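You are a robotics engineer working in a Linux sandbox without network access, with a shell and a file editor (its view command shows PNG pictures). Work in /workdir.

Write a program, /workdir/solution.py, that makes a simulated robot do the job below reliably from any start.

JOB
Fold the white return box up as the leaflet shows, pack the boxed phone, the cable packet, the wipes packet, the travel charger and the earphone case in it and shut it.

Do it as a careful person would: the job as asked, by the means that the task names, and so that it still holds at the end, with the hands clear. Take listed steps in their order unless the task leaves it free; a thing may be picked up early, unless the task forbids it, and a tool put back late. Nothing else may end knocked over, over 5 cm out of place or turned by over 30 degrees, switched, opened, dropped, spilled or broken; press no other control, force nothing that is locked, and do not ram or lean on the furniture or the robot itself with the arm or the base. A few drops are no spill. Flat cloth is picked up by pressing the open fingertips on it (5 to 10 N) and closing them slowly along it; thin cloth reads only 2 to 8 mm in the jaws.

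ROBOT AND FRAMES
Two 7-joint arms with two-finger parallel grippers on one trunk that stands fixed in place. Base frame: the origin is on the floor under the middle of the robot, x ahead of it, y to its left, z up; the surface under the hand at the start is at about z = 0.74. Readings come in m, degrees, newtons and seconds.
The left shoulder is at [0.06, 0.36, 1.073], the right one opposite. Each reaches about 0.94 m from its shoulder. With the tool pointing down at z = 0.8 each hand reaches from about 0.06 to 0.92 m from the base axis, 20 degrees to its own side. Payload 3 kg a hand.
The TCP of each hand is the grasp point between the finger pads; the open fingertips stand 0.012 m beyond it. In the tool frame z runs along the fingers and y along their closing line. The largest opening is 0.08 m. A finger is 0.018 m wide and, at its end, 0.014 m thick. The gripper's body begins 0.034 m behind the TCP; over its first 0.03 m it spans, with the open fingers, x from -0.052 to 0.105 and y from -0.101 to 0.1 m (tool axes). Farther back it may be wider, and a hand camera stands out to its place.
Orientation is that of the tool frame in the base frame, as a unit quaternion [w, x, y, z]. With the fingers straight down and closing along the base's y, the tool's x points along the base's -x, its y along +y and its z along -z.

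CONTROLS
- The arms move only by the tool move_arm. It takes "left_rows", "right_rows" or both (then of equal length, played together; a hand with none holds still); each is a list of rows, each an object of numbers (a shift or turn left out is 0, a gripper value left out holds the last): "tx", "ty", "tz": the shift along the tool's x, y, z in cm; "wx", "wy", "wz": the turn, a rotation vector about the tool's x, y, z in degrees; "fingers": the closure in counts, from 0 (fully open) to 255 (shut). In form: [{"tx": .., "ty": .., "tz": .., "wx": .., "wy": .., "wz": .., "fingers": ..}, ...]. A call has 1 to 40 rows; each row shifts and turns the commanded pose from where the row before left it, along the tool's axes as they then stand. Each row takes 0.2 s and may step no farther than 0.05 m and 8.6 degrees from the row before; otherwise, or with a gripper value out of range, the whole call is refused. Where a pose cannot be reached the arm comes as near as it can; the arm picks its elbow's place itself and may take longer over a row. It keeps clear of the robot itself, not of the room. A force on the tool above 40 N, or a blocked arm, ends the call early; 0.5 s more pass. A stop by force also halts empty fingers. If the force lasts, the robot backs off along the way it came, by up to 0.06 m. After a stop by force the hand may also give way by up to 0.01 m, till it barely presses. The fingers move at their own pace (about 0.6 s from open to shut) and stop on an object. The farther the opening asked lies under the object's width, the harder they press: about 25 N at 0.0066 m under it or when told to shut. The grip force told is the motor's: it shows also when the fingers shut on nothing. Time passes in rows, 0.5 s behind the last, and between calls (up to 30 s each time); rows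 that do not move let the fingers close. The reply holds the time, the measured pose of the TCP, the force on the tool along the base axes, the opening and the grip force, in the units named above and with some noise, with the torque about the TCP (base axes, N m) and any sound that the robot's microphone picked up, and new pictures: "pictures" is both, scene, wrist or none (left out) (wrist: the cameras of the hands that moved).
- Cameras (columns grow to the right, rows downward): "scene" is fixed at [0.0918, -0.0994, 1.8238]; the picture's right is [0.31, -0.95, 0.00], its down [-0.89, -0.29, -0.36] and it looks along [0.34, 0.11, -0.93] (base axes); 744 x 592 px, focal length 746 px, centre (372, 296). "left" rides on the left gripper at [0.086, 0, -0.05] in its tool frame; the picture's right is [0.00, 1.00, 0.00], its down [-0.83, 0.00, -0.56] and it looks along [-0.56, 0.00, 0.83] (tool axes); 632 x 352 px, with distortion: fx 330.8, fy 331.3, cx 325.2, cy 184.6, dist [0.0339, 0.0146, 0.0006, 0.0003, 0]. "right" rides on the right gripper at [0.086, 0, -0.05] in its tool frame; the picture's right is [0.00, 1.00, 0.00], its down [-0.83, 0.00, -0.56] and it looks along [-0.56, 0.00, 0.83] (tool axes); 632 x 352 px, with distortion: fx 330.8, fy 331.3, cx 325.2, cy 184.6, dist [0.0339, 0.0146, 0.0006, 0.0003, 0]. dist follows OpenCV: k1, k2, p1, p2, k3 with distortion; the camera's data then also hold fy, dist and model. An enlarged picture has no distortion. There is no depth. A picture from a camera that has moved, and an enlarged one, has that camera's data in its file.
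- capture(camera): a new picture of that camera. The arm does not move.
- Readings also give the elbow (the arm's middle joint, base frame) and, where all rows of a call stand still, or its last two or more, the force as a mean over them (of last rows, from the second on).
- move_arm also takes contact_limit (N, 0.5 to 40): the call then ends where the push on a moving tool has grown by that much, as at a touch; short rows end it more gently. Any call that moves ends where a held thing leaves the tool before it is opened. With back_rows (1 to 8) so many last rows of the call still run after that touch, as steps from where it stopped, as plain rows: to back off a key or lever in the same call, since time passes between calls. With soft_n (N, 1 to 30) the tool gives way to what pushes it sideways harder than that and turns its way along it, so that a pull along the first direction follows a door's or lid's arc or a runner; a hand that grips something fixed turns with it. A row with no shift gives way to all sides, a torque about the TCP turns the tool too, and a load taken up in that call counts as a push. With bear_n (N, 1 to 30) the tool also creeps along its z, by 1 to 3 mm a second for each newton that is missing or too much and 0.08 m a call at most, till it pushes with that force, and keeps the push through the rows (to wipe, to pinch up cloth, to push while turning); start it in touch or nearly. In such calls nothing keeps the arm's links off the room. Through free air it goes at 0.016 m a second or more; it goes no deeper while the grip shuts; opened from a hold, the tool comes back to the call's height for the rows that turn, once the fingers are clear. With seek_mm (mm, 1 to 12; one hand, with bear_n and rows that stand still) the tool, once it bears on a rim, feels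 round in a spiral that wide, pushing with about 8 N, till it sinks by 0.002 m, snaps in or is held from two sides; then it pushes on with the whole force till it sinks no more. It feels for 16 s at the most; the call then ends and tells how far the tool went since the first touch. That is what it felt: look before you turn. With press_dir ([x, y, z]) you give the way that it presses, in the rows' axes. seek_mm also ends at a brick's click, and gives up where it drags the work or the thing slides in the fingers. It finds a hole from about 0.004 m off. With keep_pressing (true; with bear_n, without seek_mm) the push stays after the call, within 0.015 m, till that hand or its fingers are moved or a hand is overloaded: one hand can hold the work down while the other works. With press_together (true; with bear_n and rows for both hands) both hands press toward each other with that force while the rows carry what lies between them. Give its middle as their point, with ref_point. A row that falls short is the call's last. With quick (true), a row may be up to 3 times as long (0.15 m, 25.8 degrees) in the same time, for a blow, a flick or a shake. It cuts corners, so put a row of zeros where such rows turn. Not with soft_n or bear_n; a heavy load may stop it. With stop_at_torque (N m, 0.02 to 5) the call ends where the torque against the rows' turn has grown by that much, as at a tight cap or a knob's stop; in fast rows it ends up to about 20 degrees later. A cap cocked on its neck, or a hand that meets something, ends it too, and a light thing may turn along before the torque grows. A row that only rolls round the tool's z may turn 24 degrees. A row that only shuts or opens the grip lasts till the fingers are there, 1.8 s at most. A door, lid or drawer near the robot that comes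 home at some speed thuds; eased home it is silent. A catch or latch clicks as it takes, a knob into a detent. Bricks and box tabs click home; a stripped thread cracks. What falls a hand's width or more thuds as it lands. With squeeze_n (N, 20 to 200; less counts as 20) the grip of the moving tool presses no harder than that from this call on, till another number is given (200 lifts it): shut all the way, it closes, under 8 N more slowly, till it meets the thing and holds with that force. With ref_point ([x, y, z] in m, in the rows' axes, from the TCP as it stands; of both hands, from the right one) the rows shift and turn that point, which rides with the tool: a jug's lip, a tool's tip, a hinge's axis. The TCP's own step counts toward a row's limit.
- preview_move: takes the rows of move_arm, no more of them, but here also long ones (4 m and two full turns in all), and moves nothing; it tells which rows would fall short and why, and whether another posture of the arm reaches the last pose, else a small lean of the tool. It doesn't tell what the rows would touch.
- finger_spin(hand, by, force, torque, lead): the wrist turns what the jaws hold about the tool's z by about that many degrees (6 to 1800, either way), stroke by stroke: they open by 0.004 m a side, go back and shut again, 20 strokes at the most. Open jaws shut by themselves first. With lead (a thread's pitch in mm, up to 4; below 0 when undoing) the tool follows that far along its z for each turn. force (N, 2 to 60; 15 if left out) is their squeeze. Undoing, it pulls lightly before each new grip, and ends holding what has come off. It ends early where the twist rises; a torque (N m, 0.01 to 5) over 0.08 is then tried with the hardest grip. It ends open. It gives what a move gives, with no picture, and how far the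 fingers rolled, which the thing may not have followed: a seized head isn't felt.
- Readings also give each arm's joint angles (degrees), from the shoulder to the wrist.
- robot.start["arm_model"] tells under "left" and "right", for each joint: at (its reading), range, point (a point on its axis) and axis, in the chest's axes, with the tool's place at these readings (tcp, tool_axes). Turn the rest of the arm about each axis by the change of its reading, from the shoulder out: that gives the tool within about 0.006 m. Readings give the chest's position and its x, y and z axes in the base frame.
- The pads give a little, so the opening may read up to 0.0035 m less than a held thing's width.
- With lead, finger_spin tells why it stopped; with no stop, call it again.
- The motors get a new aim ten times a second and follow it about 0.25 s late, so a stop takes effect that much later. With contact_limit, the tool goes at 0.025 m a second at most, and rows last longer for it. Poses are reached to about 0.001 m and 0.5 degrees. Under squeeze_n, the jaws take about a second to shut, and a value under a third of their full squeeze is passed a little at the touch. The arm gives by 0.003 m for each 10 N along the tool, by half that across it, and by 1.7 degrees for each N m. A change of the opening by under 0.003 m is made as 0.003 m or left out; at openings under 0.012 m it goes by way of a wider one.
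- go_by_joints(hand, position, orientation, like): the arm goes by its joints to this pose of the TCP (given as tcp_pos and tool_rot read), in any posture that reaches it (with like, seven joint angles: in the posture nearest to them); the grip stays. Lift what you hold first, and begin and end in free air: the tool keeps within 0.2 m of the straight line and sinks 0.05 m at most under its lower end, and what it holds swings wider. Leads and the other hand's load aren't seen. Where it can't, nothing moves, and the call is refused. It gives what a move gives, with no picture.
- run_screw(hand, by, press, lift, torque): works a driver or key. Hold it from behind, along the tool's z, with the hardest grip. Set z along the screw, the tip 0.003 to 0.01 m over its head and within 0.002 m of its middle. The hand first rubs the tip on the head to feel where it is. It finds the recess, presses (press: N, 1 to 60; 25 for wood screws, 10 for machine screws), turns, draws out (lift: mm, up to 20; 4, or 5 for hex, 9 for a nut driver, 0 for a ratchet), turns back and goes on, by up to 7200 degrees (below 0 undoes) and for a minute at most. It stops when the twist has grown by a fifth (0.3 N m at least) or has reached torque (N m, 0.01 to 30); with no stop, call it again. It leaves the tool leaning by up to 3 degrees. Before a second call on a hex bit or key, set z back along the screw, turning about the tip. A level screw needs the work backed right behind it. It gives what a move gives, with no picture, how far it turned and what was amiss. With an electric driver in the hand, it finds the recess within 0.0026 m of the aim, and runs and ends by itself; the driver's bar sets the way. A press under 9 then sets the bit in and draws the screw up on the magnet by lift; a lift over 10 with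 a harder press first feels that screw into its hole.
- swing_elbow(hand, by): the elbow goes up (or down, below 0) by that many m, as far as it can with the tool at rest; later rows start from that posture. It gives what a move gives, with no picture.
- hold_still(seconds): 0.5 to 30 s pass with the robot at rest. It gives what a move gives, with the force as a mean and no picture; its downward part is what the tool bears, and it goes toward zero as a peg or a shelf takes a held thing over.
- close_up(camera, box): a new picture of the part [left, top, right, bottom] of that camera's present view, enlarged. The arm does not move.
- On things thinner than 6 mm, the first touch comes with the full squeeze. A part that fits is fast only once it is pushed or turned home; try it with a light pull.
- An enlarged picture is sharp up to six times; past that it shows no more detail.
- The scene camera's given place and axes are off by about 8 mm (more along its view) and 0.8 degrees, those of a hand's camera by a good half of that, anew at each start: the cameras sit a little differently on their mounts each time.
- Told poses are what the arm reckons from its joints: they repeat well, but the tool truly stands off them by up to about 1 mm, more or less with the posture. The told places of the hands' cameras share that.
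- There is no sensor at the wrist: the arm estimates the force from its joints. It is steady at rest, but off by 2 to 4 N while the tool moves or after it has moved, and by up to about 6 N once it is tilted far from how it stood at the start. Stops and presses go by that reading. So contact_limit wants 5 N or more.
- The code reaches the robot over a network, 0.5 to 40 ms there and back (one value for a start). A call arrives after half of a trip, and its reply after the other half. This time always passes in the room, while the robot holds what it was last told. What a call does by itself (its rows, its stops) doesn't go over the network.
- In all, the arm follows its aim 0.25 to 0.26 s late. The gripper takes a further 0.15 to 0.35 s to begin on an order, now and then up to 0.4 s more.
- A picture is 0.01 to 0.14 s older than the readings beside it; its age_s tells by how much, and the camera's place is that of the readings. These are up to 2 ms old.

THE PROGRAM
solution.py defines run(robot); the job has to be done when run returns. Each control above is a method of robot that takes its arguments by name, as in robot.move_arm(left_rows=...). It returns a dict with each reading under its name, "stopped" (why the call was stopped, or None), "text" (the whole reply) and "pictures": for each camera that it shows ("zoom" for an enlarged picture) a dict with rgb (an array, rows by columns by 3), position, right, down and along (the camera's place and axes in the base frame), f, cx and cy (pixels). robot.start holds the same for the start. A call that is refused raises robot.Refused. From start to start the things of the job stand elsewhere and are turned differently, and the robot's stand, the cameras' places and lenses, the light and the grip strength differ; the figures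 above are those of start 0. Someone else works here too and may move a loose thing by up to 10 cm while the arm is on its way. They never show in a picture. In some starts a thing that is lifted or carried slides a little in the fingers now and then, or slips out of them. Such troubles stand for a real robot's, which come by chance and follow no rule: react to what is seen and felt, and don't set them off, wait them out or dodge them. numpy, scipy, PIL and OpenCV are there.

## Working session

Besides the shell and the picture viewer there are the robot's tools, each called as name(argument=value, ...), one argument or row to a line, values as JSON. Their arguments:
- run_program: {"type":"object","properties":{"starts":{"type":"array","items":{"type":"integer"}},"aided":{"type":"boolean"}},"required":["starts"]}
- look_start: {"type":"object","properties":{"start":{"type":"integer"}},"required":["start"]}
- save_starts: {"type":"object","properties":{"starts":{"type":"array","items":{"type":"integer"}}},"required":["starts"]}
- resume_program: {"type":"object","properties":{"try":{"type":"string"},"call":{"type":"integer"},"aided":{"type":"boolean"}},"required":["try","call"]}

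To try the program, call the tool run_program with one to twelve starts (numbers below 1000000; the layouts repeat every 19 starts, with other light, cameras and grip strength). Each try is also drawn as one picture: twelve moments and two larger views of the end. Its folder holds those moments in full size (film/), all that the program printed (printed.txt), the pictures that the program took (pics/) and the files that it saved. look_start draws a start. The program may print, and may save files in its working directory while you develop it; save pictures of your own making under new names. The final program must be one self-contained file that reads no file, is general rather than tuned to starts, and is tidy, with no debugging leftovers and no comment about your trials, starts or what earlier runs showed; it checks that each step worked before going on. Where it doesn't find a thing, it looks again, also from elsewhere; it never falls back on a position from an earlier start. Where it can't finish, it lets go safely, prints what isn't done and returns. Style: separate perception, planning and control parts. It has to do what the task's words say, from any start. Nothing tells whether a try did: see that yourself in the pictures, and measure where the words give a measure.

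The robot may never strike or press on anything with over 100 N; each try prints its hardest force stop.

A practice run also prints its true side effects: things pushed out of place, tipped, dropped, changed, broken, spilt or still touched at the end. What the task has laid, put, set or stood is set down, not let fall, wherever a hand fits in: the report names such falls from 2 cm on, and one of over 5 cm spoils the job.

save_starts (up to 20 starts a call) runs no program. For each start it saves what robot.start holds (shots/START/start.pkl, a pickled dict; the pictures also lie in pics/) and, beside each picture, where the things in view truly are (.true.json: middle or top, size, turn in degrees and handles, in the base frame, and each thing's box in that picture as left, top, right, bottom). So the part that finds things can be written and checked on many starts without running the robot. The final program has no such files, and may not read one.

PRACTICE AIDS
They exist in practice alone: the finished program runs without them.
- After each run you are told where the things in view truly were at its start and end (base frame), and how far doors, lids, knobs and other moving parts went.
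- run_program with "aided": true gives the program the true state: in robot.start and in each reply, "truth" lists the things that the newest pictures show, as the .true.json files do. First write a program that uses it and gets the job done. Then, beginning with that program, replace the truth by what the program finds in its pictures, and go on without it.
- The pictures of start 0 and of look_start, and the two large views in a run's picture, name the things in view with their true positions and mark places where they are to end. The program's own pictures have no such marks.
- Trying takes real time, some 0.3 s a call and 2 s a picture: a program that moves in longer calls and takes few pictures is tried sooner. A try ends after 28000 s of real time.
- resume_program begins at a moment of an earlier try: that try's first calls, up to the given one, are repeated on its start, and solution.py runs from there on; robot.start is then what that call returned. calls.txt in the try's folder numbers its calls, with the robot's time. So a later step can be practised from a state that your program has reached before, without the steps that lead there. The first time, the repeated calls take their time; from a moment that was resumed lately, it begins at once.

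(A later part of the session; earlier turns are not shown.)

```bash
cd /workdir/dev; cat src/4_plan*
```

```text
# ======================================================================================
# Planning: ways for the arms
# ======================================================================================

EASY, TIGHT = -0.0015, -0.012  # the margin that counts as room enough, and the least that the arms may move with
OUTLOOKS = [(0.45, 0.33, 1.15, 0), (0.36, 0.25, 1.2, 10), (0.33, 0.3, 1.1, 0), (0.42, 0.2, 1.25, 0)]


def outlook(hand, number=0):
    """A pose high over the hand's own side of the table, to look from and to wait in."""
    x, y, z, lean = OUTLOOKS[number]
    return Pose(vec(x, SIDE[hand] * y, z), tool(-X, X, lean), OPEN)


def heading(hand, axes):
    """Tool axes as a turn about the vertical, within the range that the hand's wrist covers, and the rest."""
    across = np.cross(axes[:, 2], -UP)
    upright = from_rotvec(across / max(np.linalg.norm(across), 1e-9) * np.degrees(np.arccos(min(1, -axes[2, 2])))) @ axes
    middle = 180 - 80 * SIDE[hand]
    angle = middle + wrap(np.degrees(np.arctan2(upright[1, 0], upright[0, 0])) - middle)
    return angle, turn(UP, -angle) @ axes


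def interpolate(hand, start, poses, step=0.04):
    """The way through these poses in steps that each make one row."""
    rows = []
    for pose in poses:
        end = Pose(*(old if new is None else new for old, new in zip(start[:2], pose)), pose.opening)
        (first, rest), (last, new_rest) = heading(hand, start.axes), heading(hand, end.axes)
        tilt = to_rotvec(rest.T @ new_rest)
        count = max(np.linalg.norm(end.position - start.position) / step, np.hypot(np.linalg.norm(tilt), last - first) / 8)
        for share in np.linspace(0, 1, max(1, int(np.ceil(count - 1e-6))) + 1)[1:]:
            rows.append(Pose(start.position + (end.position - start.position) * share,
                             turn(UP, first + (last - first) * share) @ rest @ from_rotvec(tilt * share), end.opening))
        start = end
    return rows


def clear_height(place, obstacles, radius=0.15, under=0.055):
    """How high the TCP must be at a place for the hand, and all that hangs `under` it within `radius`, to be clear."""
    distance = np.linalg.norm(obstacles[:, :2] - place[:2], axis=1)
    return max(obstacles[distance < radius, 2].max(initial=TABLE_Z + 0.005) + under,
               obstacles[distance < 0.125, 2].max(initial=TABLE_Z) - 0.02)


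def from_above(poses, obstacles):
    """These poses with the way down to the first and the way up from the last."""
    first, last = (pose.at_height(max(clear_height(pose.position, obstacles), pose.position[2]))
                   for pose in (poses[0], Pose(poses[-1].position)))
    return [first, *poses, last]


def joint_steps(postures, step):
    """The way through these postures, with no joint turning farther than `step` at a time."""
    return [Posture(a.hand, joints) for a, b in zip(postures, postures[1:])
            for joints in np.linspace(a.joints, b.joints, 2 + int(np.abs(b.joints - a.joints).max() / step))[1:]]


class Planner:
    """Finds postures and ways that keep the arms off the table, the wall, the leaflet, each other and given points.

    Each comes with its margin: the room to spare, which is below 0 where there is less than is wanted.
    """

    def __init__(self, room, points=np.zeros((0, 3))):
        self.room, self.points = room, points

    def clearance(self, posture, other):
        balls = posture.balls()
        gaps = np.linalg.norm(balls[:, None] - other.balls(), axis=2) - BALL_RADII[:, None] - BALL_RADII
        return min((gaps - np.where(np.outer(BALL_LINKS == 6, BALL_LINKS == 6), 0.01, 0.024)).min(),
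                   (balls[:, 1] - BALL_RADII).min() - self.room.right - 0.008,
                   (balls[:, 2] - BALL_RADII).min() - TABLE_Z - 0.005,
                   (self.room.leaflet_gap(balls) - BALL_RADII).min(),
                   (np.linalg.norm(self.points[:, None] - balls, axis=2) - BALL_RADII).min(initial=1) - 0.012)

    def follow(self, posture, rows, other, enough):
        """The least margin on the way through these rows, down to `enough`; a joint's degree counts as 1.5 mm."""
        least = np.inf
        for row in rows:
            posture = posture.toward(row)
            if not posture:
                return -np.inf
            least = min(least, self.clearance(posture, other), (posture.play() - 8) * 1.5 * MM, (posture.ease() - 0.06) * 0.1)
            if least < enough:
                break
        return least

    def posture_for(self, hand, poses, other=None, twist=0):
        """The posture in which to begin these poses, as near `twist` as leaves room for them all, and its margin."""
        other = other or Posture.solve(OTHER[hand], outlook(OTHER[hand]))
        rows, best, score = poses[:1], (None, 2 * TIGHT), 2 * TIGHT
        for row in interpolate(hand, poses[0], poses, 0.02):
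            if np.abs(row.position - rows[-1].position).max() > 0.008 or np.abs(row.axes - rows[-1].axes).max() > 0.05:
                rows.append(row)
        for posture in sorted(Posture.all_for(hand, poses[0]), key=lambda posture: abs(posture.twist - twist)):
            cost = abs(posture.twist - twist) * 0.03 * MM
            if score + cost >= 0:
                break
            margin = min(0, self.follow(posture, rows, other, score + cost))
            if margin - cost > score:
                best, score = (posture, margin), margin - cost
        return best

    def room_for(self, hand, poses, other=None):
        return self.posture_for(hand, poses, other)[1]

    def trip(self, start, end, other, obstacles):
        """Postures for the empty hand to pass on the way from one to another, and the margin on that way."""
        def margin(posture):
            pose, balls = posture.pose(), posture.balls()
            near = obstacles[np.linalg.norm(obstacles - pose.position, axis=1) < 0.3]
            gaps = [pose.gap(near), (np.linalg.norm(near[::5, None] - balls, axis=2) - BALL_RADII).min()] if len(near) else []
            tips = pose.tip_corners()
            return min(self.clearance(posture, other), self.room.leaflet_gap(tips).min() - 0.01,
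                       tips[:, 2].min() - TABLE_Z - 0.03, pose.position[0] - 0.25, min(gaps, default=1) - 0.02)

        def detours():
            yield []
            own = Y * SIDE[start.hand]
            for shift in (UP * 0.06, vec(-0.05, 0, 0.06), own * 0.08 + UP * 0.06, vec(-0.05, 0, 0.15), own * 0.2, own * 0.32):
                first, last = (posture.toward(posture.pose().shifted(shift)) for posture in (start, end))
                yield from ([first], [last], [first, last])
            hub = Pose(vec(min(0.52, self.room.leaflet.x - 0.2), SIDE[start.hand] * 0.26, TABLE_Z + 0.25), end.pose().axes)
            for posture in sorted(Posture.all_for(start.hand, hub), key=lambda posture: abs(posture.twist))[:12:2]:
                yield from ([posture], [start.toward(start.pose().shifted(UP * 0.06)), posture])

        wanted, best = min(0, margin(start) - 2 * MM, margin(end) - 2 * MM), (None, -np.inf)
        for detour in detours():
            if all(posture and posture.play() > 2 for posture in detour):
                way = [start, *detour, end]
                least = min(map(margin, joint_steps(way, 5))) - wanted
                best = max(best, (way, least), key=lambda choice: choice[1])
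                if least >= 0:
                    break
        return best


# ======================================================================================
# Planning: the folds, in the box frame
# ======================================================================================

BACK_HINGE = vec(0, 81.5, 1.5) * MM
WALL, LID = 53 * MM, 153.5 * MM


def way(angle):
    """The unit vector that rises from +y by this angle."""
    return vec(0, *cos_sin(angle))


def touching(point, axes, edge=(0, 0), opening=None):
    """The pose that puts a spot of the fingertips, given by its tool x and y, on a point."""
    return Pose(point - axes @ vec(*edge, TIP), axes, opening)


def pressing(point, axes):
    """The pose that puts the lowest line of the open fingertips on a point."""
    corners = Pose(np.zeros(3), axes, OPEN).tip_corners()
    return Pose(point - corners[corners[:, 2] < corners[:, 2].min() + 1e-4].mean(0), axes, OPEN)


class Edge(namedtuple('Edge', 'hinge out width camera')):
    """A panel as a hand meets it: a point of its hinge, its way out and width, and where the camera faces."""

    def pad(self, reach, height, lean=2.5, opening=OPEN):
        """The pose with the end of the outer finger's pad that far from the hinge and that high."""
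        axes = tool(self.camera, self.out, lean)
        side = np.sign(axes[:, 1] @ self.out)
        return touching(self.hinge + self.out * reach + UP * height, axes, (0, side * opening / 2), opening)

    def lift(self, slack, squeeze, table, top):
        """The arc that raises the panel by friction, pressing `squeeze` into its edge at first, and the way back."""
        def arc(angle, press, low, lean=2.5):
            c, s = cos_sin(angle)
            return self.pad(slack + (self.width - press) * c, table + (self.width - press) * s - low, lean)

        angles = list(np.degrees(vec(0, 0, 1, 2, 3.5, 5, 7, 9, 11, 13, 15.5, 18) * MM / self.width))
        angles += list(np.linspace(angles[-1], top, 6)[1:])
        up = [arc(a, squeeze * (1 - ramp(a, 20, 55)), (2.5 + 4 * ramp(a, 0, 45)) * MM, 2.5 + 12 * ramp(a, 15, 60))
              for a in angles]
        back = [arc(a, -gap * MM, 6 * MM) for a, gap in ((top - 12, 0), (top / 2, 3), (top / 3, 7))]
        return up + [STILL] * 5 + back

    def behind(self, angle):
        """Reach and height of a fingertip that pushes the panel to this angle from outside."""
        c, s = cos_sin(angle)
        if angle <= 90:
            return self.width * c + 1.5 * MM, max(self.width * s - 9.5 * MM, 3 * MM)
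        arm = self.width - 11 * MM
        return arm * c + 1.5 * MM * s, 1.5 * MM + arm * s - 1.5 * MM * c

    def bend(self, angle):
        """The pose that pushes the panel to this angle with a pad, or with the fingers' side if they face that way."""
        reach, height = self.behind(angle)
        if self.camera @ self.out < 0.5:
            return self.pad(reach, height, 0)
        return touching(self.hinge + self.out * reach + UP * height, tool(self.camera), (-HALF_FINGER, 0), 0.04)


class Hold(namedtuple('Hold', 'y z camera lean force twist watch')):
    """Where and how hard the open fingertips press the box down, and at which y the other hand watches.

    The hand leans toward its camera's side.
    """

    def pose(self, rise=0.0):
        """The pose at the spot; `rise` swings the spot up about the back hinge."""
        point = BACK_HINGE + turn(X, rise) @ (vec(0, self.y, self.z) - BACK_HINGE)
        return pressing(point, tool(self.camera, self.camera, self.lean))


ON_FLOOR = Hold(0, BOARD, Y, 25, 26, 55, -0.13)
ON_REAR_FLOOR = Hold(0.04, BOARD, Y, 25, 24, 55, -0.13)
ON_LID = Hold(0.165, BOARD, Y, 15, 25, 40, -0.13)
ON_LID_HINGE = Hold(0.139, BOARD, -Y, 25, 26, 55, 0.29)
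ON_LID_ROOT = Hold(0.159, BOARD, -Y, 25, 26, 55, 0.29)
ON_WALL = Hold(-0.078, 0.057, -Y, 0, 28, 45, 0.16)
ON_WALL_LEANING = Hold(-0.08, 0.056, -Y, 35, 25, 30, 0.18)


def side_edge(k, y):
    return Edge(vec(k * 0.1015, y, 0), k * X, WALL, -Y)


def wing_edge(k, y):
    return Edge(vec(k * 0.097, y, 0), k * X, 0.0455, Y)


def flap_edge(camera):
    return Edge(vec(0, 0.288, 0), Y, 0.045, camera)


def inner_edge(camera):
    return Edge(vec(0, -0.138, 0), -Y, 0.055, camera)


def ear_paths(k, end, start, cramped, top=153):
    """Fold an ear in with the inner finger while the outer one backs the side wall: way in, last pose, way out.

    Close to the robot, where the arm is `cramped`, the hand leans over the box at first.
    """
    opening, height, wall = 0.054, 0.02, 0.1025

    def contact(angle, arm):
        c, s = cos_sin(angle)
        return wall - arm * s + 1.5 * MM * c, 0.078 + arm * c + 1.5 * MM * s + HALF_FINGER

    def push(angle):
        """The finger slides toward the hinge, which lifts the ear's foot over the board and its crease."""
        back = FINGER_THICKNESS * (angle < 90)
        x, y = contact(angle, 0.038 - 0.011 * ramp(angle, 50, 105) + back)
        axes = tool(end * Y, k * X, 11 * (1 - ramp(angle, 60, 100)))
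        axes = turn(end * X, 12 * cramped * (1 - ramp(angle, 0, 40))) @ axes
        point = vec(k * (x + back), end * y, height)
        width = opening - 0.034 * (1 - ramp(angle, 0, 50))
        return touching(point, axes, (0, -np.sign(axes[0, 1] * k) * width / 2), width)

    x, y = contact(top, 0.044)
    last = Pose(vec(k * (x + wall + MM) / 2, end * y, height + TIP), tool(end * Y), opening)
    first = push(start).shifted(k * X * 0.008)
    way_in = [first.at_height(0.085), first] + [push(angle) for angle in np.linspace(start + 10, 115, 11)] + [last]
    way_out = [push(angle) for angle in np.linspace(115, 70, 4)] + [Pose(push(70).position + UP * 0.06, last.axes)]
    return way_in, last.opened(wall + MM - x), way_out


def front_paths(near):
    """Stand the lifted inner wall up and close in on it; then carry the front wall upright by it, and back a little."""
    edge = inner_edge(near)

    def stand(angle, opening=OPEN):
        c, s = cos_sin(angle)
        return edge.pad(edge.width * c + 1.5 * MM, max(edge.width * s - 0.017, 2 * MM), opening=opening)

    def carry(angle):
        c, s = cos_sin(angle)
        return Pose(vec(0, -0.0815 - 0.0575 * c, 0.055 * s + 0.036 + TIP), tool(near))

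    way_in = [edge.pad(edge.width + 6 * MM, 2 * MM)] + [stand(angle) for angle in np.linspace(10, 85, 8)]
    way_in += [STILL] * 2 + [stand(85, opening) for opening in np.linspace(0.07, 0.02, 6)] + [carry(0).opened(0.012)]
    return way_in, [carry(angle) for angle in np.linspace(0, 88, 12)], [carry(75), carry(60)]


def roll_path(near):
    """Push the front wall upright and roll the inner wall over the ears, until both stand between the fingers."""
    def finger(y, z, opening):
        return touching(vec(0, y - opening / 2, z), tool(near), opening=opening)

    def raised(angle, back=0.0):
        c, s = cos_sin(angle)
        return finger(-0.097 - 0.1115 * c - 1.5 * MM * s - back, max(0.1115 * s - 0.0145, 0.014), 0)

    def rolled(angle, wall, top, opening):
        _, y, z = (vec(0, -0.0815, 0.0015) + WALL * way(180 - wall) + 6.5 * MM * way(180 - wall - top)
                   + 1.5 * MM * way(180 - angle))
        c, s = cos_sin(angle)
        if angle <= 90:
            arm = 0.036 + 0.007 * angle / 90
            return finger(y + arm * s - FINGER_THICKNESS, z + arm * c, opening)
        arm = 0.0295 + 0.0115 * ramp(angle, 90, 140)
        return finger(y + arm * s, z + arm * c, opening)

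    stations = [(15, 72, 10, 20), (30, 80, 10, 44), (45, 85, 10, 44), (60, 87, 10, 44), (70, 88, 15, 44),
                (80, 88, 15, 44), (90, 88, 15, 44), (100, 88, 20, 44), (110, 88, 25, 44), (120, 88, 30, 44),
                (130, 88, 40, 40), (140, 88, 50, 34), (150, 88, 60, 28), (165, 89, 70, 20)]
    path = [raised(35, 6 * MM).at_height(0.142), raised(35, 6 * MM)] + [raised(angle) for angle in np.linspace(35, 75, 5)]
    for i, (angle, wall, top, opening) in enumerate(stations):
        path += [rolled(angle, wall, top, opening * MM)] + [STILL] * (2 if i in (3, 6, 9, 11, 13) else 0)
    return path + [finger(-0.0783, 0.016, 0)]


def reroll_path(near):
    """Bring the front wall back between the fingers, after it has sprung open with the inner wall rolled over."""
    edge, path = Edge(vec(0, -0.0815, 0), -Y, WALL, near), roll_path(near)
    first = edge.bend(35).shifted(-Y * 8 * MM)
    push = [edge.bend(angle) for angle in np.linspace(35, 88, 8)]
    reach_over = [edge.pad(3.5 * MM, z * MM, lean, opening * MM) for z, lean, opening in (
        (44, 16, 80), (45, 24, 68), (45, 24, 56), (45, 24, 46), (45, 24, 44), (45, 24, 44), (42, 12, 44), (40, 0, 42))]
    return [first.at_height(0.142), first] + push + reach_over + path[-8:]


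def push_path(near, distance):
    """Push the tray away from the robot by its near side wall."""
    return [touching(near * (0.104 - by) + vec(0, 0.02, 0.018), tool(near), (-HALF_FINGER, 0), 0.06)
            for by in (-0.012, distance, distance - 0.012)]


def lid_point(back, lid, along):
    """The point of the lid's outer face that lies this far from its hinge, at these folds."""
    return BACK_HINGE + WALL * way(back) + along * way(back + lid) + 1.5 * MM * way(back + lid - 90)


def stand_path(box, top):
    """Get the fingers' side under the lid's far end and swing it up about the back hinge, to this angle."""
    root = lid_point(box.fold('back'), box.fold('lid'), LID)
    slope = box.fold('back') + box.fold('lid') + box.fold('flap')
    upright = slope > 60  # an upright flap would catch behind the hand's body, unless the hand leans away from it
    end = (root if upright else root + 0.0445 * way(slope)) - BACK_HINGE
    radius, first = np.linalg.norm(end), np.degrees(np.arctan2(end[2], end[1]))

    def arc(angle, inward=0.0):
        lean = 12 + (22 if upright else 6) * (1 - ramp(angle, 30, 70))
        point = BACK_HINGE + (radius - inward) * way(angle)
        below = 0.013 + 0.009 * ramp(angle, 45, 75) if upright else 0.022 + 0.012 * ramp(angle, 12, 35)
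        return touching(point - min(below, point[2] - 0.009) * way(90 - lean), tool(Y, Y, lean), (-HALF_FINGER, 0), 0.06)

    start = arc(first).shifted(Y * 0.018)
    rise = [arc(angle, 4 * MM * (1 - ramp(angle, 20, 50))) for angle in np.linspace(first + 3, top, 20)]
    return [start.at_height(start.position[2] + 0.08), start, arc(first), arc(first, 4 * MM)] + rise


def crease_path(folds):
    """Push the lid with the fingers' side through these pairs of back and lid folds."""
    return [touching(lid_point(back, lid, 0.132), tool(Y, Y, 12), (-HALF_FINGER, 0)) for back, lid in folds]


def on_lid(near, back, lid, along, lean, inner=False):
    """The open hand astride the back wall, its leading fingertip on the lid by its outer or inner edge."""
    axes = tool(near, Y, lean)
    half = OPEN / 2 + (0 if inner else FINGER_THICKNESS)
    return touching(lid_point(back, lid, along), axes, (0, -np.sign(axes[1, 1]) * half), OPEN)


def caliper(near, lid):
    """One fingertip holds the lid at this fold while the other finger backs the back wall."""
    c, s = cos_sin(lid)
    return on_lid(near, 90, lid, (OPEN * cos_sin(97 - lid)[0] - 2 * MM + 1.5 * MM * c) / s, 97 - lid, inner=True)


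def on_flap(lid, flap):
    """The front hand's fingertips against the flap's outer face."""
    root = BACK_HINGE + WALL * UP + LID * way(90 + lid)
    point = root + (0.032 - 0.005 * ramp(lid, 60, 75)) * way(90 + lid + flap) + 1.5 * MM * way(lid + flap)
    return touching(point, tool(-Y, -Y, 35), (-HALF_FINGER, 0), 0.06)


# ======================================================================================
# Planning: the work place, and where the things are taken and put
# ======================================================================================

BLANK = np.array([(99, -196), (155, -138), (155, 138), (143, 264), (81, 333),
                  (-81, 333), (-143, 264), (-155, 138), (-155, -138), (-99, -196)]) @ np.eye(2, 3) * MM

# Where a thing goes: the jaws close over its length (0) or width (1), along the box's x or y, off its middle by a share.
Slot = namedtuple('Slot', 'x y span closing offset')
SLOTS = {'wipes packet': Slot(-20 * MM, -37 * MM, 1, X, 0),
         'earphone case': Slot(-68.5 * MM, -15.5 * MM, 0, Y, 0),
         'travel charger': Slot(71 * MM, 21 * MM, 0, Y, 0),
         'cable packet': Slot(48.5 * MM, -25.5 * MM, 1, Y, -0.125),
         'boxed phone': Slot(-22 * MM, 43 * MM, 1, Y, 0)}
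GRIP_HEIGHT = 8.5 * MM  # of the fingertips over a thing's foot
ATTITUDES = (0, 0), (15, 0), (30, 0), (30, 20), (30, -20), (35, 35), (35, -35)


def slot_frame(name, frame):
    """A packed thing's frame, for the box at `frame`; it may as well lie turned by 180 degrees."""
    slot = SLOTS[name]
    yaw = 90 * ((slot.closing @ Y > 0.5) == (slot.span == 0))
    return Frame(*frame.to_base(vec(slot.x, slot.y, 0))[:2], frame.yaw + yaw)


def work_frame(room, now, reach=0.255):
    """Where to fold: square between the hands, with room for them to work within `reach` before the leaflet.

    The near panels' edges either lie well on the table or stand well over its edge.
    """
    yaw = 180 * round(now.yaw / 180)
    y = -0.035 * np.sign(cos_sin(yaw)[0])
    hand = vec(0, y, TABLE_Z + 0.045) + np.outer(np.linspace(-0.15, 0.15, 9), Y)
    xs = [x for x in np.arange(room.near + 0.168, 0.61, 0.003) if room.leaflet_gap(hand + X * (x + reach)).min() > 0.002]
    return Frame(min(xs, key=lambda x: abs(x - max(0.53, room.near + 0.185)), default=room.near + 0.134), y, yaw)


def wings_frame(room, now):
    """Where to fold the lid's wings: farther out, if the near one would be at the table's edge or too near for the arm."""
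    frame = work_frame(room, now)
    return frame._replace(x=max(frame.x, min(work_frame(room, now, 0.212).x, max(0.47, room.near + 0.17))))


def frames_between(start, end, count):
    return [Frame(*values) for values in np.linspace(start, (end.x, end.y, start.yaw + wrap(end.yaw - start.yaw)), count)]


def cage(k, cameras, gap):
    """Shut fingers in two opposite inner corners of the flat blank, for the front hand and the lid hand."""
    poses = []
    for corner, out, camera in zip(((k * 0.099, -0.138), (-k * 0.098, 0.281)), ((k, -1), (-k, 1)), cameras):
        axes = tool(camera)
        half = np.abs(axes @ vec(HALF_FINGER, FINGER_THICKNESS, 0))[:2]
        poses.append(touching(vec(*(corner + (half + gap) * out), MM), axes, opening=0))
    return poses


def cage_way(pose, frames):
    """A hand's way into its corner from where it can look, along with the blank, and out."""
    return ([pose.shifted(UP * 0.09).opened(OPEN).to_base(frames[0])] + [pose.to_base(frame) for frame in frames]
            + [pose.shifted(UP * 0.05).to_base(frames[-1])])


class Grip(namedtuple('Grip', 'hand pose width widest tilt', defaults=[np.eye(3)])):
    """How a hand holds a thing: its pose in the thing's frame, and the least and greatest width between the jaws.

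    To take a thing that does not lie level, the hand may share its `tilt`.
    """

    def at(self, frame, height=0.0):
        return self.pose.to_base(frame).shifted(UP * height)


def grips(name, frame, hand, spans, offset=0.0, attitudes=((0, 0),), spare=0.024):
    """Grips on a thing that lies at `frame`, for pairs of a lean and a skew, with the jaws open by `spare` more than it.

    The hand leans to or from the shoulder, or from the wall. Jaws that stand askew turn the thing as they close.
    """
    size = THINGS[name].size
    home = unit(frame.from_base(SHOULDER * vec(1, -SIDE[hand], 1)) * vec(1, 1, 0))
    for (lean, skew), span, k in itertools.product(attitudes, spans, (1, -1)):
        c, s = cos_sin(abs(skew))
        across, widest = turn(UP, skew) @ (Y, X)[span], (size[span] + 2 * HALF_FINGER * s) / c
        homeward = across * np.sign(across @ home)
        for toward in [homeward] if skew or not lean else [home, homeward, -home, Y @ frame.axes]:
            pose = Pose(across * offset * size[1 - span], tool(k * across, toward, lean), min(OPEN, widest + spare))
            pose = pose.shifted(UP * ((3 * MM if lean else GRIP_HEIGHT) - pose.tip_corners()[:, 2].min()))
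            if widest < OPEN - 0.015 and pose.opened(size[span] - 0.027).tip_corners()[:, 2].max() < size[2] - 4 * MM:
                yield Grip(hand, pose, size[span], widest)


def carry_path(way_points, grip, thing, obstacles):
    """Poses along a way that hold the thing as low as it and the hand safely clear the obstacles."""
    radius = np.linalg.norm(thing.size[:2]) / 2 + np.linalg.norm(grip.pose.position[:2]) + 0.015
    rows = interpolate(grip.hand, way_points[0], way_points, 0.025)
    heights = [clear_height(row.position, obstacles, radius, grip.pose.position[2] + 0.012) for row in rows]
    heights = [max(h - 0.025 * max(0, abs(i - j) - 1) for j, h in enumerate(heights)) for i in range(len(rows))]
    return [row.at_height(height).opened(None) for row, height in zip(rows, heights)]


def carry_ways(room, box, grip, thing, start, end, obstacles):
    """Ways to carry a thing, straight or past a side of the box: the low and short ones first."""
    middle = interpolate(grip.hand, start, [end], 0.02)
    middle = middle[len(middle) // 2]
    corners = [box.frame.to_base(vec(k * 0.19, y, 0)) for k in (1, -1) for y in (0.08, 0.2)]
    routes = [[start, end]] + [[start, middle._replace(position=c), end] for c in corners if room.inset(c) > 0.04]
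    paths = [carry_path(route, grip, thing, obstacles) for route in routes]
    return sorted(paths, key=lambda path: sum(pose.position[2] - TABLE_Z for pose in path[:-1])
                  + 10 * max(pose.position[2] for pose in path))


def parking_places(room, name, frame, zones):
    """Free places for a thing, clear of these polygons and unlike each other; the near and handy ones come first."""
    def cost(place):
        return (np.hypot(place.x - frame.x, place.y - frame.y) + abs(place.yaw - frame.yaw) / 1500
                + 2 * max(0, place.x - 0.66) + 2 * max(0, 0.42 - place.x) + 2 * max(0, room.right + 0.2 - place.y))

    yaws = [frame.yaw] + [frame.yaw + wrap(yaw - frame.yaw, 180) for yaw in (0, 90)]
    grid = itertools.product(np.arange(room.near, 0.8, 0.015), np.arange(room.right + 0.13, room.left, 0.015), yaws)
    given = []
    for place in sorted((Frame(*values) for values in grid), key=cost):
        corners = THINGS[name].footprint(place)
        if (room.inset(corners).min() > 0.015 and room.leaflet_gap(corners).min() > 0.06
                and all(polygon_gap(corners, zone) > 0.042 for zone in zones)
                and all(np.hypot(p.x - place.x, p.y - place.y) > 0.05 or p.yaw != place.yaw for p in given)):
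            given.append(place)
            yield place
```

```bash
cd /workdir/dev; cat src/6_work*
```

```text
# ======================================================================================
# Control: skills that all steps share
# ======================================================================================

class Worker:
    """Keeps what is known of the table, and looks, travels and holds the box down."""

    def __init__(self, robot):
        self.arms = Arms(robot)
        self.eyes = Eyes(self.arms)
        self.overview = self.room = self.planner = self.box = self.held = None
        self.things, self.packed = {}, []
        self.fallen = {}  # the things that have left the fingers unasked, with their levels and tilts
        self.expected = {}  # the folds that are being worked on, with the angles that they should get

    @property
    def front_hand(self):
        return 'left' if abs(wrap(self.box.frame.yaw)) > 90 else 'right'

    @property
    def lid_hand(self):
        return OTHER[self.front_hand]

    @property
    def near(self):
        """The box's x or -x, whichever points toward the robot."""
        return X * SIDE[self.front_hand]

    def insist(self, what, action, done=None, tries=3):
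        """Do the action until it goes through and, if there is a test for that, until it is done."""
        for _ in range(tries):
            if done and done():
                return
            try:
                action()
                if not done:
                    return
            except Failed as failure:
                print('Trouble %s: %s.' % (what, failure))
                self.let_go()
        if not (done and done()):
            raise Failed('no success in %s' % what)

    # ---- moving ----

    def in_base(self, poses):
        return [pose.to_base(self.box.frame) for pose in poses]

    def go(self, hand, poses, **options):
        """Move through poses given in the box frame."""
        self.arms.move({hand: self.in_base(poses)}, **options)

    def here(self, hand):
        return self.arms.pose(hand).from_base(self.box.frame)

    def felt(self, hand):
        return self.arms.force(hand) @ self.box.frame.axes

    def floor_under(self, frame):
        """How high a thing at this frame lies over the table."""
        x, y, _ = self.box.frame.from_base(frame.origin)
        return BOARD if abs(x) < 0.1 and abs(y) < 0.08 else 0.0

    def level(self, name):
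        return self.fallen[name][0] if name in self.fallen else self.floor_under(self.things[name])

    def obstacles(self, apart=None):
        """Points on the box and on the things, but for one."""
        things = [THINGS[name].points(frame) + UP * self.level(name) for name, frame in self.things.items() if name != apart]
        folding = [self.box.folded(self.expected).points(family(*self.expected))] if self.expected else []
        return np.concatenate([self.box.points(set(PANELS) - {'floor'}), *folding, *things])

    def rise(self, hand):
        """Take the hand straight up until it is clear of what is near."""
        aim, now = self.arms.aims[hand], self.arms.pose(hand)
        height = clear_height(now.position, self.obstacles())
        if aim.position[2] < height - 5 * MM:
            self.arms.move({hand: [Pose(now.position + UP * 2 * MM), Pose(now.position).at_height(height)]})

    def travel(self, hand, poses, twist=0):
        """Go through free air to above the first of these poses, into a posture that suits them all."""
        obstacles, other = self.obstacles(), self.arms.posture(OTHER[hand])
        poses = from_above(poses, obstacles)
        posture, margin = self.planner.posture_for(hand, poses, other, twist)
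        if margin < TIGHT:
            raise Failed('the %s arm has no room there' % hand)
        self.rise(hand)
        way, margin = self.planner.trip(self.arms.posture(hand), posture, other, obstacles)
        if margin < TIGHT:
            raise Failed('the %s arm finds no way there' % hand)
        self.arms.swing(way, poses[0])

    def approach(self, hand, poses, twist=30):
        """Travel to above the first of these poses in the box frame."""
        self.travel(hand, self.in_base([pose for pose in poses if pose.position is not None]), twist)

    def visit(self, hand, pose, twist=0):
        """Travel to a pose in free air, unless the hand is there."""
        now = self.arms.pose(hand)
        if np.linalg.norm(now.position - pose.position) > 0.012 or np.abs(now.axes - pose.axes).max() > 0.05:
            self.travel(hand, [pose], twist)

    def retire(self, hand, number=0):
        self.visit(hand, outlook(hand, number))

    def watch(self, hand, spot=None):
        """Go to where the hand's camera sees the box from the hand's own side, or a raised lid from the near side."""
        spot, box = spot or self.held, self.box.folded(self.expected)
        slope = box.fold('back') + box.fold('lid')
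        place, camera = (-0.13 * Y, -Y) if hand == self.front_hand else ((spot.watch if spot else 0.2) * Y, Y)
        if hand == self.lid_hand and slope > 12:
            place, camera = (spot.watch if spot else 0.18) * Y + 0.04 * self.near, self.near
        height = max(0.16, self.obstacles()[:, 2].max() - TABLE_Z + 0.06)
        self.visit(hand, Pose(place + UP * height, tool(camera), OPEN).to_base(self.box.frame), 30)

    def let_go(self):
        """Open both hands and take them up, clear of everything."""
        self.forget_hold()
        for hand in HANDS:
            opening = self.arms.pose(hand).opening
            self.arms.attempt({hand: [STILL.opened(min(OPEN, opening + 0.012))]})
            self.rise(hand)

    # ---- looking ----

    def sight_nearby(self, view, name):
        """A sighting of a thing not far from where it was, or None."""
        frame = self.things[name]
        return sight_thing(view, name, lambda place: np.linalg.norm(place - frame.origin) < 0.16 and self.room.bears(place),
                           self.floor_under(frame), name in self.fallen)

    def note(self, name, seen):
        before = self.things.get(name, seen.frame)
        self.things[name] = seen.frame._replace(yaw=before.yaw + wrap(seen.frame.yaw - before.yaw, 180))
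        if name in self.fallen:
            self.fallen[name] = seen.level, seen.tilt

    def notice(self, view):
        """Note where the things on the table lie, as far as this view shows them whole."""
        for name in self.things:
            if name not in self.packed:
                seen = self.sight_nearby(view, name)
                if seen and seen.whole > 0.9:
                    self.note(name, seen)

    def look(self, *hands):
        """Find the box anew from where these hands are, and if need be from other places."""
        guess = self.box.folded(self.expected)
        springy = ['back', 'lid'] * ('back' in guess.folds and not guess.fold('tip'))
        angles = {name: (self.box.fold(name), guess.fold(name)) for name in [*self.expected, *springy]}
        spans = {name: (min(pair) - 10, max(pair) + 12) for name, pair in angles.items()}
        views, start = [self.eyes.view(hand) for hand in hands], self.here(hands[0]).opened(OPEN)
        for shift in (self.near * 0.07 + UP * 0.06, -self.near * 0.06 + UP * 0.06, UP * 0.16, None):
            found = locate_box(views, guess, spans)
            if found:
                self.box, self.expected = found, {}
                return self.notice(views[0])
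            other = self.arms.posture(OTHER[hands[0]])
            if shift is not None and self.planner.room_for(hands[0], self.in_base([start.shifted(shift)]), other) >= EASY:
                self.approach(hands[0], [start.shifted(shift)])
                views.append(self.eyes.view(hands[0]))
        raise Failed('the box is not in sight')

    def inspect(self, spot=None):
        """Look at the box with both hands, each from its own side."""
        self.release()
        middle = self.box.frame.to_base(0.03 * Y)
        for hand in sorted(HANDS, key=lambda hand: SIDE[hand] * (self.arms.pose(hand).position - middle)[1]):
            self.watch(hand, spot if spot and hand != self.holder(spot) else None)
        self.look(self.lid_hand, self.front_hand)

    # ---- holding the box down ----

    def holder(self, spot):
        return self.lid_hand if spot.camera[1] > 0 else self.front_hand

    def hold(self, spot):
        """Press the box down with one hand, watched by the other, which is returned."""
        def stayed():
            self.look(worker)
            return np.linalg.norm(self.box.frame.origin - frame.origin) < 8 * MM

        hand = self.holder(spot)
        worker = OTHER[hand]
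        for _ in range(3):
            if self.held is not spot:
                self.inspect(spot)
                frame = self.box.frame
                self.approach(hand, [spot.pose()], spot.twist)
                if stayed():
                    self.press(hand, spot)
                    if not stayed():
                        self.release()
            if self.held is spot:
                return worker
        raise Failed('the box does not stay under the hand')

    def press(self, hand, spot):
        pose = spot.pose()
        rise = self.box.fold('back') + 10 if spot is ON_LID_ROOT else 0
        way_down = [spot.pose(angle).shifted(UP * 0.012) for angle in np.linspace(rise, 0, 1 + int(rise / 8))]
        self.go(hand, [way_down[0].at_height(self.here(hand).position[2]), way_down[0].shifted(UP * 0.03)])
        self.go(hand, way_down + [pose.shifted(UP * 5 * MM)], contact_limit=12)
        self.go(hand, [pose.shifted(UP * MM)])
        before = self.felt(hand)
        pose = pose.shifted(-UP * 6 * MM)
        self.go(hand, [pose], step=3.5 * MM)
        push = self.felt(hand) - before
        deeper = np.clip((spot.force - push[2]) / max(push[2], 8) * 6 * MM, -3 * MM, 7 * MM)
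        self.go(hand, [pose.shifted(vec(*push[:2] / 4000, -deeper))], step=3 * MM)
        if (self.felt(hand) - before)[2] < spot.force / 2:
            raise Failed('the hand does not bear on the box')
        self.held = spot
        if spot is ON_LID_ROOT and 'back' in self.box.folds:
            self.box = self.box.folded({'tip': self.box.fold('back') + 1, 'back': 0, 'lid': 1})

    def forget_hold(self):
        """Once the hand is off, a tray that has reared up drops back and raises the lid instead."""
        self.held = None
        if self.box.fold('tip'):
            self.box = self.box.folded({'back': self.box.fold('tip'), 'lid': 8, 'tip': 0})

    def release(self):
        """Take the holding hand off the box and back to its own side."""
        if self.held:
            spot, lid_was_down = self.held, self.box.fold('tip')
            self.forget_hold()
            if lid_was_down:
                self.watch(self.lid_hand, spot)
            self.watch(self.holder(spot))
```

```bash
cd /workdir/dev; cat src/7_fold*
```

```text
# ======================================================================================
# Control: folding and shutting the box
# ======================================================================================

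CREASE_TIME = 6  # seconds that a fold is kept over-bent, so that it springs back less
PINCH_WIDTHS = 9.55, 9.7, 9.4, 9.55, 10.1, 9.1  # mm between the jaws at which the tabs may meet their slots
SHUT = {'back': 90, 'lid': 90, 'flap': 90}
LOCKED = {'front': 90, 'top': 87, 'inner': 93, ('side', 1): 89, ('side', -1): 89}


class Folder(Worker):
    """The steps of the leaflet."""

    def fold_until(self, name, angle, spot, action, expected, first=None):
        """Work on a panel, with the box held down at a spot, until it rests at this angle or beyond.

        Before each try, `first` sees to it that the fingers can get at the panel.
        """
        def attempt():
            if first:
                first()
            hand = self.hold(spot)
            if not done():
                self.expected = expected
                action(hand)
                self.watch(hand)
                self.look(hand)

        def done():
            return self.box.fold(name) >= angle

        self.insist('folding the %s' % (name if isinstance(name, str) else name[0]), attempt, done, 5)

    def lift(self, name, edge, spot, angle=13):
        """Raise a flat panel off the table by pressing a finger's pad against its edge."""
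        def pad_end(hand):
            pose = self.here(hand)
            point = pose.position + pose.axes @ vec(0, np.sign(pose.axes[:, 1] @ edge.out) * OPEN / 2, TIP)
            return (point - edge.hinge) @ edge.out - edge.width, point[2]

        def action(hand):
            way_in = [edge.pad(edge.width + 7 * MM, z * MM) for z in (50, 20, 8, 3, 0, -1.5)]
            self.approach(hand, way_in + edge.lift(0, 0, 0, 52))
            self.go(hand, way_in[:2])
            self.go(hand, way_in[2:])
            table, before, depth = pad_end(hand)[1], self.felt(hand) @ edge.out, 2.5 * MM
            self.go(hand, [edge.pad(edge.width + 2 * MM, table), edge.pad(edge.width - depth, table - 2.5 * MM)], step=MM)
            for _ in range(4):
                slack, force = pad_end(hand)[0], self.felt(hand) @ edge.out - before
                squeeze = slack + depth
                more = (17.5 - force) / np.clip(force / max(squeeze, 0.5 * MM), 1800, 7000)
                if force > 11:
                    break
                depth += min(more, 3 * MM)
                self.go(hand, [edge.pad(edge.width - depth, table - 2.5 * MM)], step=MM)
            arc = edge.lift(np.clip(slack, -5 * MM, 4 * MM), np.clip(squeeze + more, 2 * MM, 11 * MM), table, 52)
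            self.go(hand, arc + [edge.pad(edge.width + 7 * MM, edge.width / 2 + 0.03, 0)])

        self.fold_until(name, angle, spot, action, {name: 20})

    def bend(self, name, edge, spot, top, angle, lift):
        """Push a raised panel over to `top` from outside, so that it springs back to `angle` or beyond."""
        def action(hand):
            start = np.clip(self.box.fold(name), 8, 70) + 2
            first = edge.bend(start).shifted(edge.out * 7 * MM)
            arc = [edge.bend(a) for a in (*np.linspace(start, top - 20, 10), *np.linspace(top - 15, top, 6))]
            self.approach(hand, [first] + arc)
            self.go(hand, [first])
            self.go(hand, arc)
            self.arms.wait(CREASE_TIME)
            self.go(hand, [edge.bend(a) for a in np.linspace(top, 55, 5)] + [edge.bend(55).shifted(UP * 0.04)])
            self.box = self.box.folded({ear: -15 for ear in family(name) - {name}})

        self.fold_until(name, angle, spot, action, {name: angle + 4}, lift)

    def fold_sides(self):
        near = int(self.near[0])
        for k in (near, -near):
            self.lift(('side', k), side_edge(k, -0.065), ON_FLOOR)
        for k in (-near, near):
            self.bend(('side', k), side_edge(k, 0.02), ON_LID, 160, 84,
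                      partial(self.lift, ('side', k), side_edge(k, -0.065), ON_FLOOR, 9))

    def fold_ears(self, end, spot):
        def action(hand):
            cramped = self.box.frame.to_base(k * 0.1 * X)[0] < 0.45
            way_in, pinch, way_out = ear_paths(k, end, np.clip(self.box.fold(name) - 15, -15, 50), cramped)
            self.approach(hand, way_in)
            self.go(hand, way_in[:2])
            self.go(hand, way_in[2:], step=0.01)
            self.go(hand, [pinch])
            self.arms.wait(CREASE_TIME)
            self.go(hand, way_in[-1:])
            self.go(hand, way_out)

        for k in int(self.near[0]), -int(self.near[0]):
            name = 'ear', k, end
            self.fold_until(name, 80, spot, action, {name: 90})

    def raise_front_wall(self):
        def action(hand):
            way_in, carry, way_back = front_paths(self.near)
            self.approach(hand, way_in + carry)
            self.go(hand, [way_in[0].shifted(UP * 0.02)])
            self.go(hand, way_in)
            self.go(hand, [STILL.opened(0)], squeeze_n=30)
            self.go(hand, carry)
            self.arms.wait(3)
            self.go(hand, way_back + [STILL.opened(0.05)])
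            self.box = self.box.folded({'top': 5})

        self.fold_until('front', 30, ON_REAR_FLOOR, action, {'front': 45, 'inner': 28},
                        partial(self.lift, 'inner', inner_edge(self.near), ON_REAR_FLOOR, 9))

    def lock_front_wall(self):
        """Roll the inner wall over the ears, pinch the two walls until the tabs are over their slots, and press."""
        def squeeze(hand, poses, **options):
            self.arms.attempt({hand: self.in_base(poses)}, **options)

        def seat(hand, clicks):
            aim = vec(0, -0.079, 0.016)
            for _ in range(8):
                squeeze(hand, [Pose(aim)], step=2 * MM)
                self.arms.wait(1)
                if self.arms.clicks >= clicks:
                    return True
                force = self.felt(hand)
                aim = aim + vec(force[0] / 6000, 0, -np.clip((35 - np.linalg.norm(force)) / 3000, 0, 3 * MM))
            return False

        def action(hand):
            path = (reroll_path if self.box.fold('top') > 30 else roll_path)(self.near)
            clicks, give = self.arms.clicks + 2, 1.35 * MM
            self.approach(hand, path)
            self.go(hand, path[:2])
            self.go(hand, path[2:-13], squeeze_n=35)
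            self.box = self.box.folded({'top': 35})
            self.go(hand, path[-13:])
            self.arms.wait(3)
            for width in np.array(PINCH_WIDTHS) * MM:
                for _ in range(3):
                    squeeze(hand, [Pose(vec(0, -0.078, 0.029), None, 0.015)] + [STILL] * 3)
                    squeeze(hand, [Pose(vec(0, -0.079, 0.022), None, width - give)] + [STILL] * 6)
                    error = self.arms.pose(hand).opening - width
                    if abs(error) < 0.36 * MM:
                        break
                    give += 0.5 * np.clip(error, -MM, MM)
                if seat(hand, clicks):
                    self.box, self.expected = self.box.folded(LOCKED), {}
                    break
            self.go(hand, [STILL.opened(0.04), STILL, STILL])

        self.fold_until('front', LOCKED['front'], ON_LID, action, {'front': 50, 'inner': 75})

    def raise_lid(self):
        """Stand the back wall and the lid up, with the flap's raised edge as the handle."""
        def action(hand):
            path = stand_path(self.box, 92)
            self.approach(hand, path)
            self.go(hand, path)
            self.arms.wait(1)
            self.go(hand, path[:-6:-1] + [path[-5].shifted(Y * 0.12)])

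        self.fold_until('back', 12, ON_WALL_LEANING, action, {'back': 21, 'lid': 10},
                        partial(self.lift, 'flap', flap_edge(self.near), ON_LID_HINGE, 14))

    def push_out(self):
        """Push the tray away from the robot, if the wings are to be folded farther out."""
        def distance():
            return wings_frame(self.room, self.box.frame).x - self.box.frame.x

        def action():
            self.inspect()
            self.retire(self.lid_hand)
            path = push_path(self.near, distance())
            self.approach(self.front_hand, path)
            self.go(self.front_hand, path[:1])
            self.go(self.front_hand, path[1:], step=6 * MM)
            self.box = self.box.moved(self.box.frame._replace(x=self.box.frame.x + distance()))
            self.inspect()

        self.insist('pushing the box out', action,
                    lambda: self.box.frame.x > max(0.47, self.room.near + 0.158) or distance() < 0.01)

    def fold_lid_rims(self):
        self.push_out()
        for k in int(self.near[0]), -int(self.near[0]):
            self.bend(('wing', k), wing_edge(k, 0.253), ON_LID_ROOT, 152, 81,
                      partial(self.lift, ('wing', k), wing_edge(k, 0.226), ON_LID_ROOT))
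        self.bend('flap', flap_edge(Y), ON_LID_ROOT, 108, 54,
                  partial(self.lift, 'flap', flap_edge(self.near), ON_LID_ROOT, 9))

    def crease_lid(self):
        """Stand the lid up and bend it forward, so that it stays half raised."""
        hand = self.hold(ON_WALL_LEANING)
        path = stand_path(self.box, 90) + crease_path((90, lid) for lid in np.linspace(5, 43, 7))
        self.approach(hand, path)
        self.expected = {'back': 33, 'lid': 19}
        self.go(hand, path)
        self.arms.wait(3)
        self.go(hand, crease_path([(90, 35), (90, 25), (75, 22), (60, 22), (45, 20), (30, 20)]))
        self.go(hand, [self.here(hand).shifted(vec(0, 0.04, 0.04))])
        self.watch(hand)
        self.look(hand)

    def tuck_lid(self):
        """Lower the lid with one hand while the other bends the flap in behind the front wall."""
        front, hand, near = self.front_hand, self.hold(ON_WALL_LEANING), self.near
        back, lid = min(30, self.box.fold('back')), self.box.fold('lid')
        swing = [on_lid(near, b, max(lid, 15 + b / 6), 0.135, 35) for b in np.linspace(back, 90, 8)]
        swing += [on_lid(near, 90, *values) for values in ((36, 0.12, 36), (41, 0.1, 40), (45, 0.085, 45))]
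        first = swing[0].shifted(Y * 0.03)
        self.approach(hand, [first] + swing + [caliper(near, lid) for lid in (50, 93, 50)] + swing[-1:])
        self.go(hand, [first.shifted(UP * 0.04), first])
        self.expected = {'back': 36, 'lid': 45}
        self.go(hand, swing)
        self.held = None
        self.go(front, [self.here(front).shifted(by * MM) for by in (UP * 3, vec(0, -30, 8))]
                + [Pose(vec(0, -0.14, 0.11), None, 0.06)])
        self.go(hand, [caliper(near, 50).shifted(Y * 4 * MM), caliper(near, 56)], step=0.01)
        self.go(front, [on_flap(56, 55).shifted(vec(0, -0.02, 0.012)), on_flap(56, 55)])
        folds = [(56, flap) for flap in (60, 70, 80, 90, 98, 105, 105)]
        folds += [(58, 107), (60, 108), (63, 108), (66, 108), (66, 108), (69, 108), (72, 107), (75, 106), (75, 106)]
        away = [on_flap(75, 106).shifted(by * MM) for by in (vec(0, -4, 0), vec(0, -38, 10))]
        self.arms.move({front: self.in_base([on_flap(*pair) for pair in folds] + away),
                        hand: self.in_base([caliper(near, lid) for lid in [*(pair[0] for pair in folds), 77, 79]])})
        self.go(hand, [caliper(near, lid) for lid in (85, 90, 93)], step=3 * MM)
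        self.arms.wait(CREASE_TIME)
        self.go(hand, [caliper(near, 93).shifted(vec(0, 3, 5) * MM)])
        self.go(hand, [self.here(hand).at_height(0.15)])
        self.check_shut()

    def check_shut(self):
        """See from the front that the lid has stayed down."""
        self.arms.wait(3)
        self.watch(self.front_hand)
        views = [self.eyes.view(self.front_hand)]
        box = locate_box(views, self.box.folded(SHUT), {'back': (78, 98), 'lid': (78, 100)})
        if not (box and box.fold('back') + box.fold('lid') > 173 and board_share(views, box, 'lid') > 0.7):
            raise Failed('the lid has sprung open')
        self.box, self.expected = box, {}

    def shut(self):
        self.insist('creasing the lid', self.crease_lid)
        self.insist('shutting the lid', self.tuck_lid)
```

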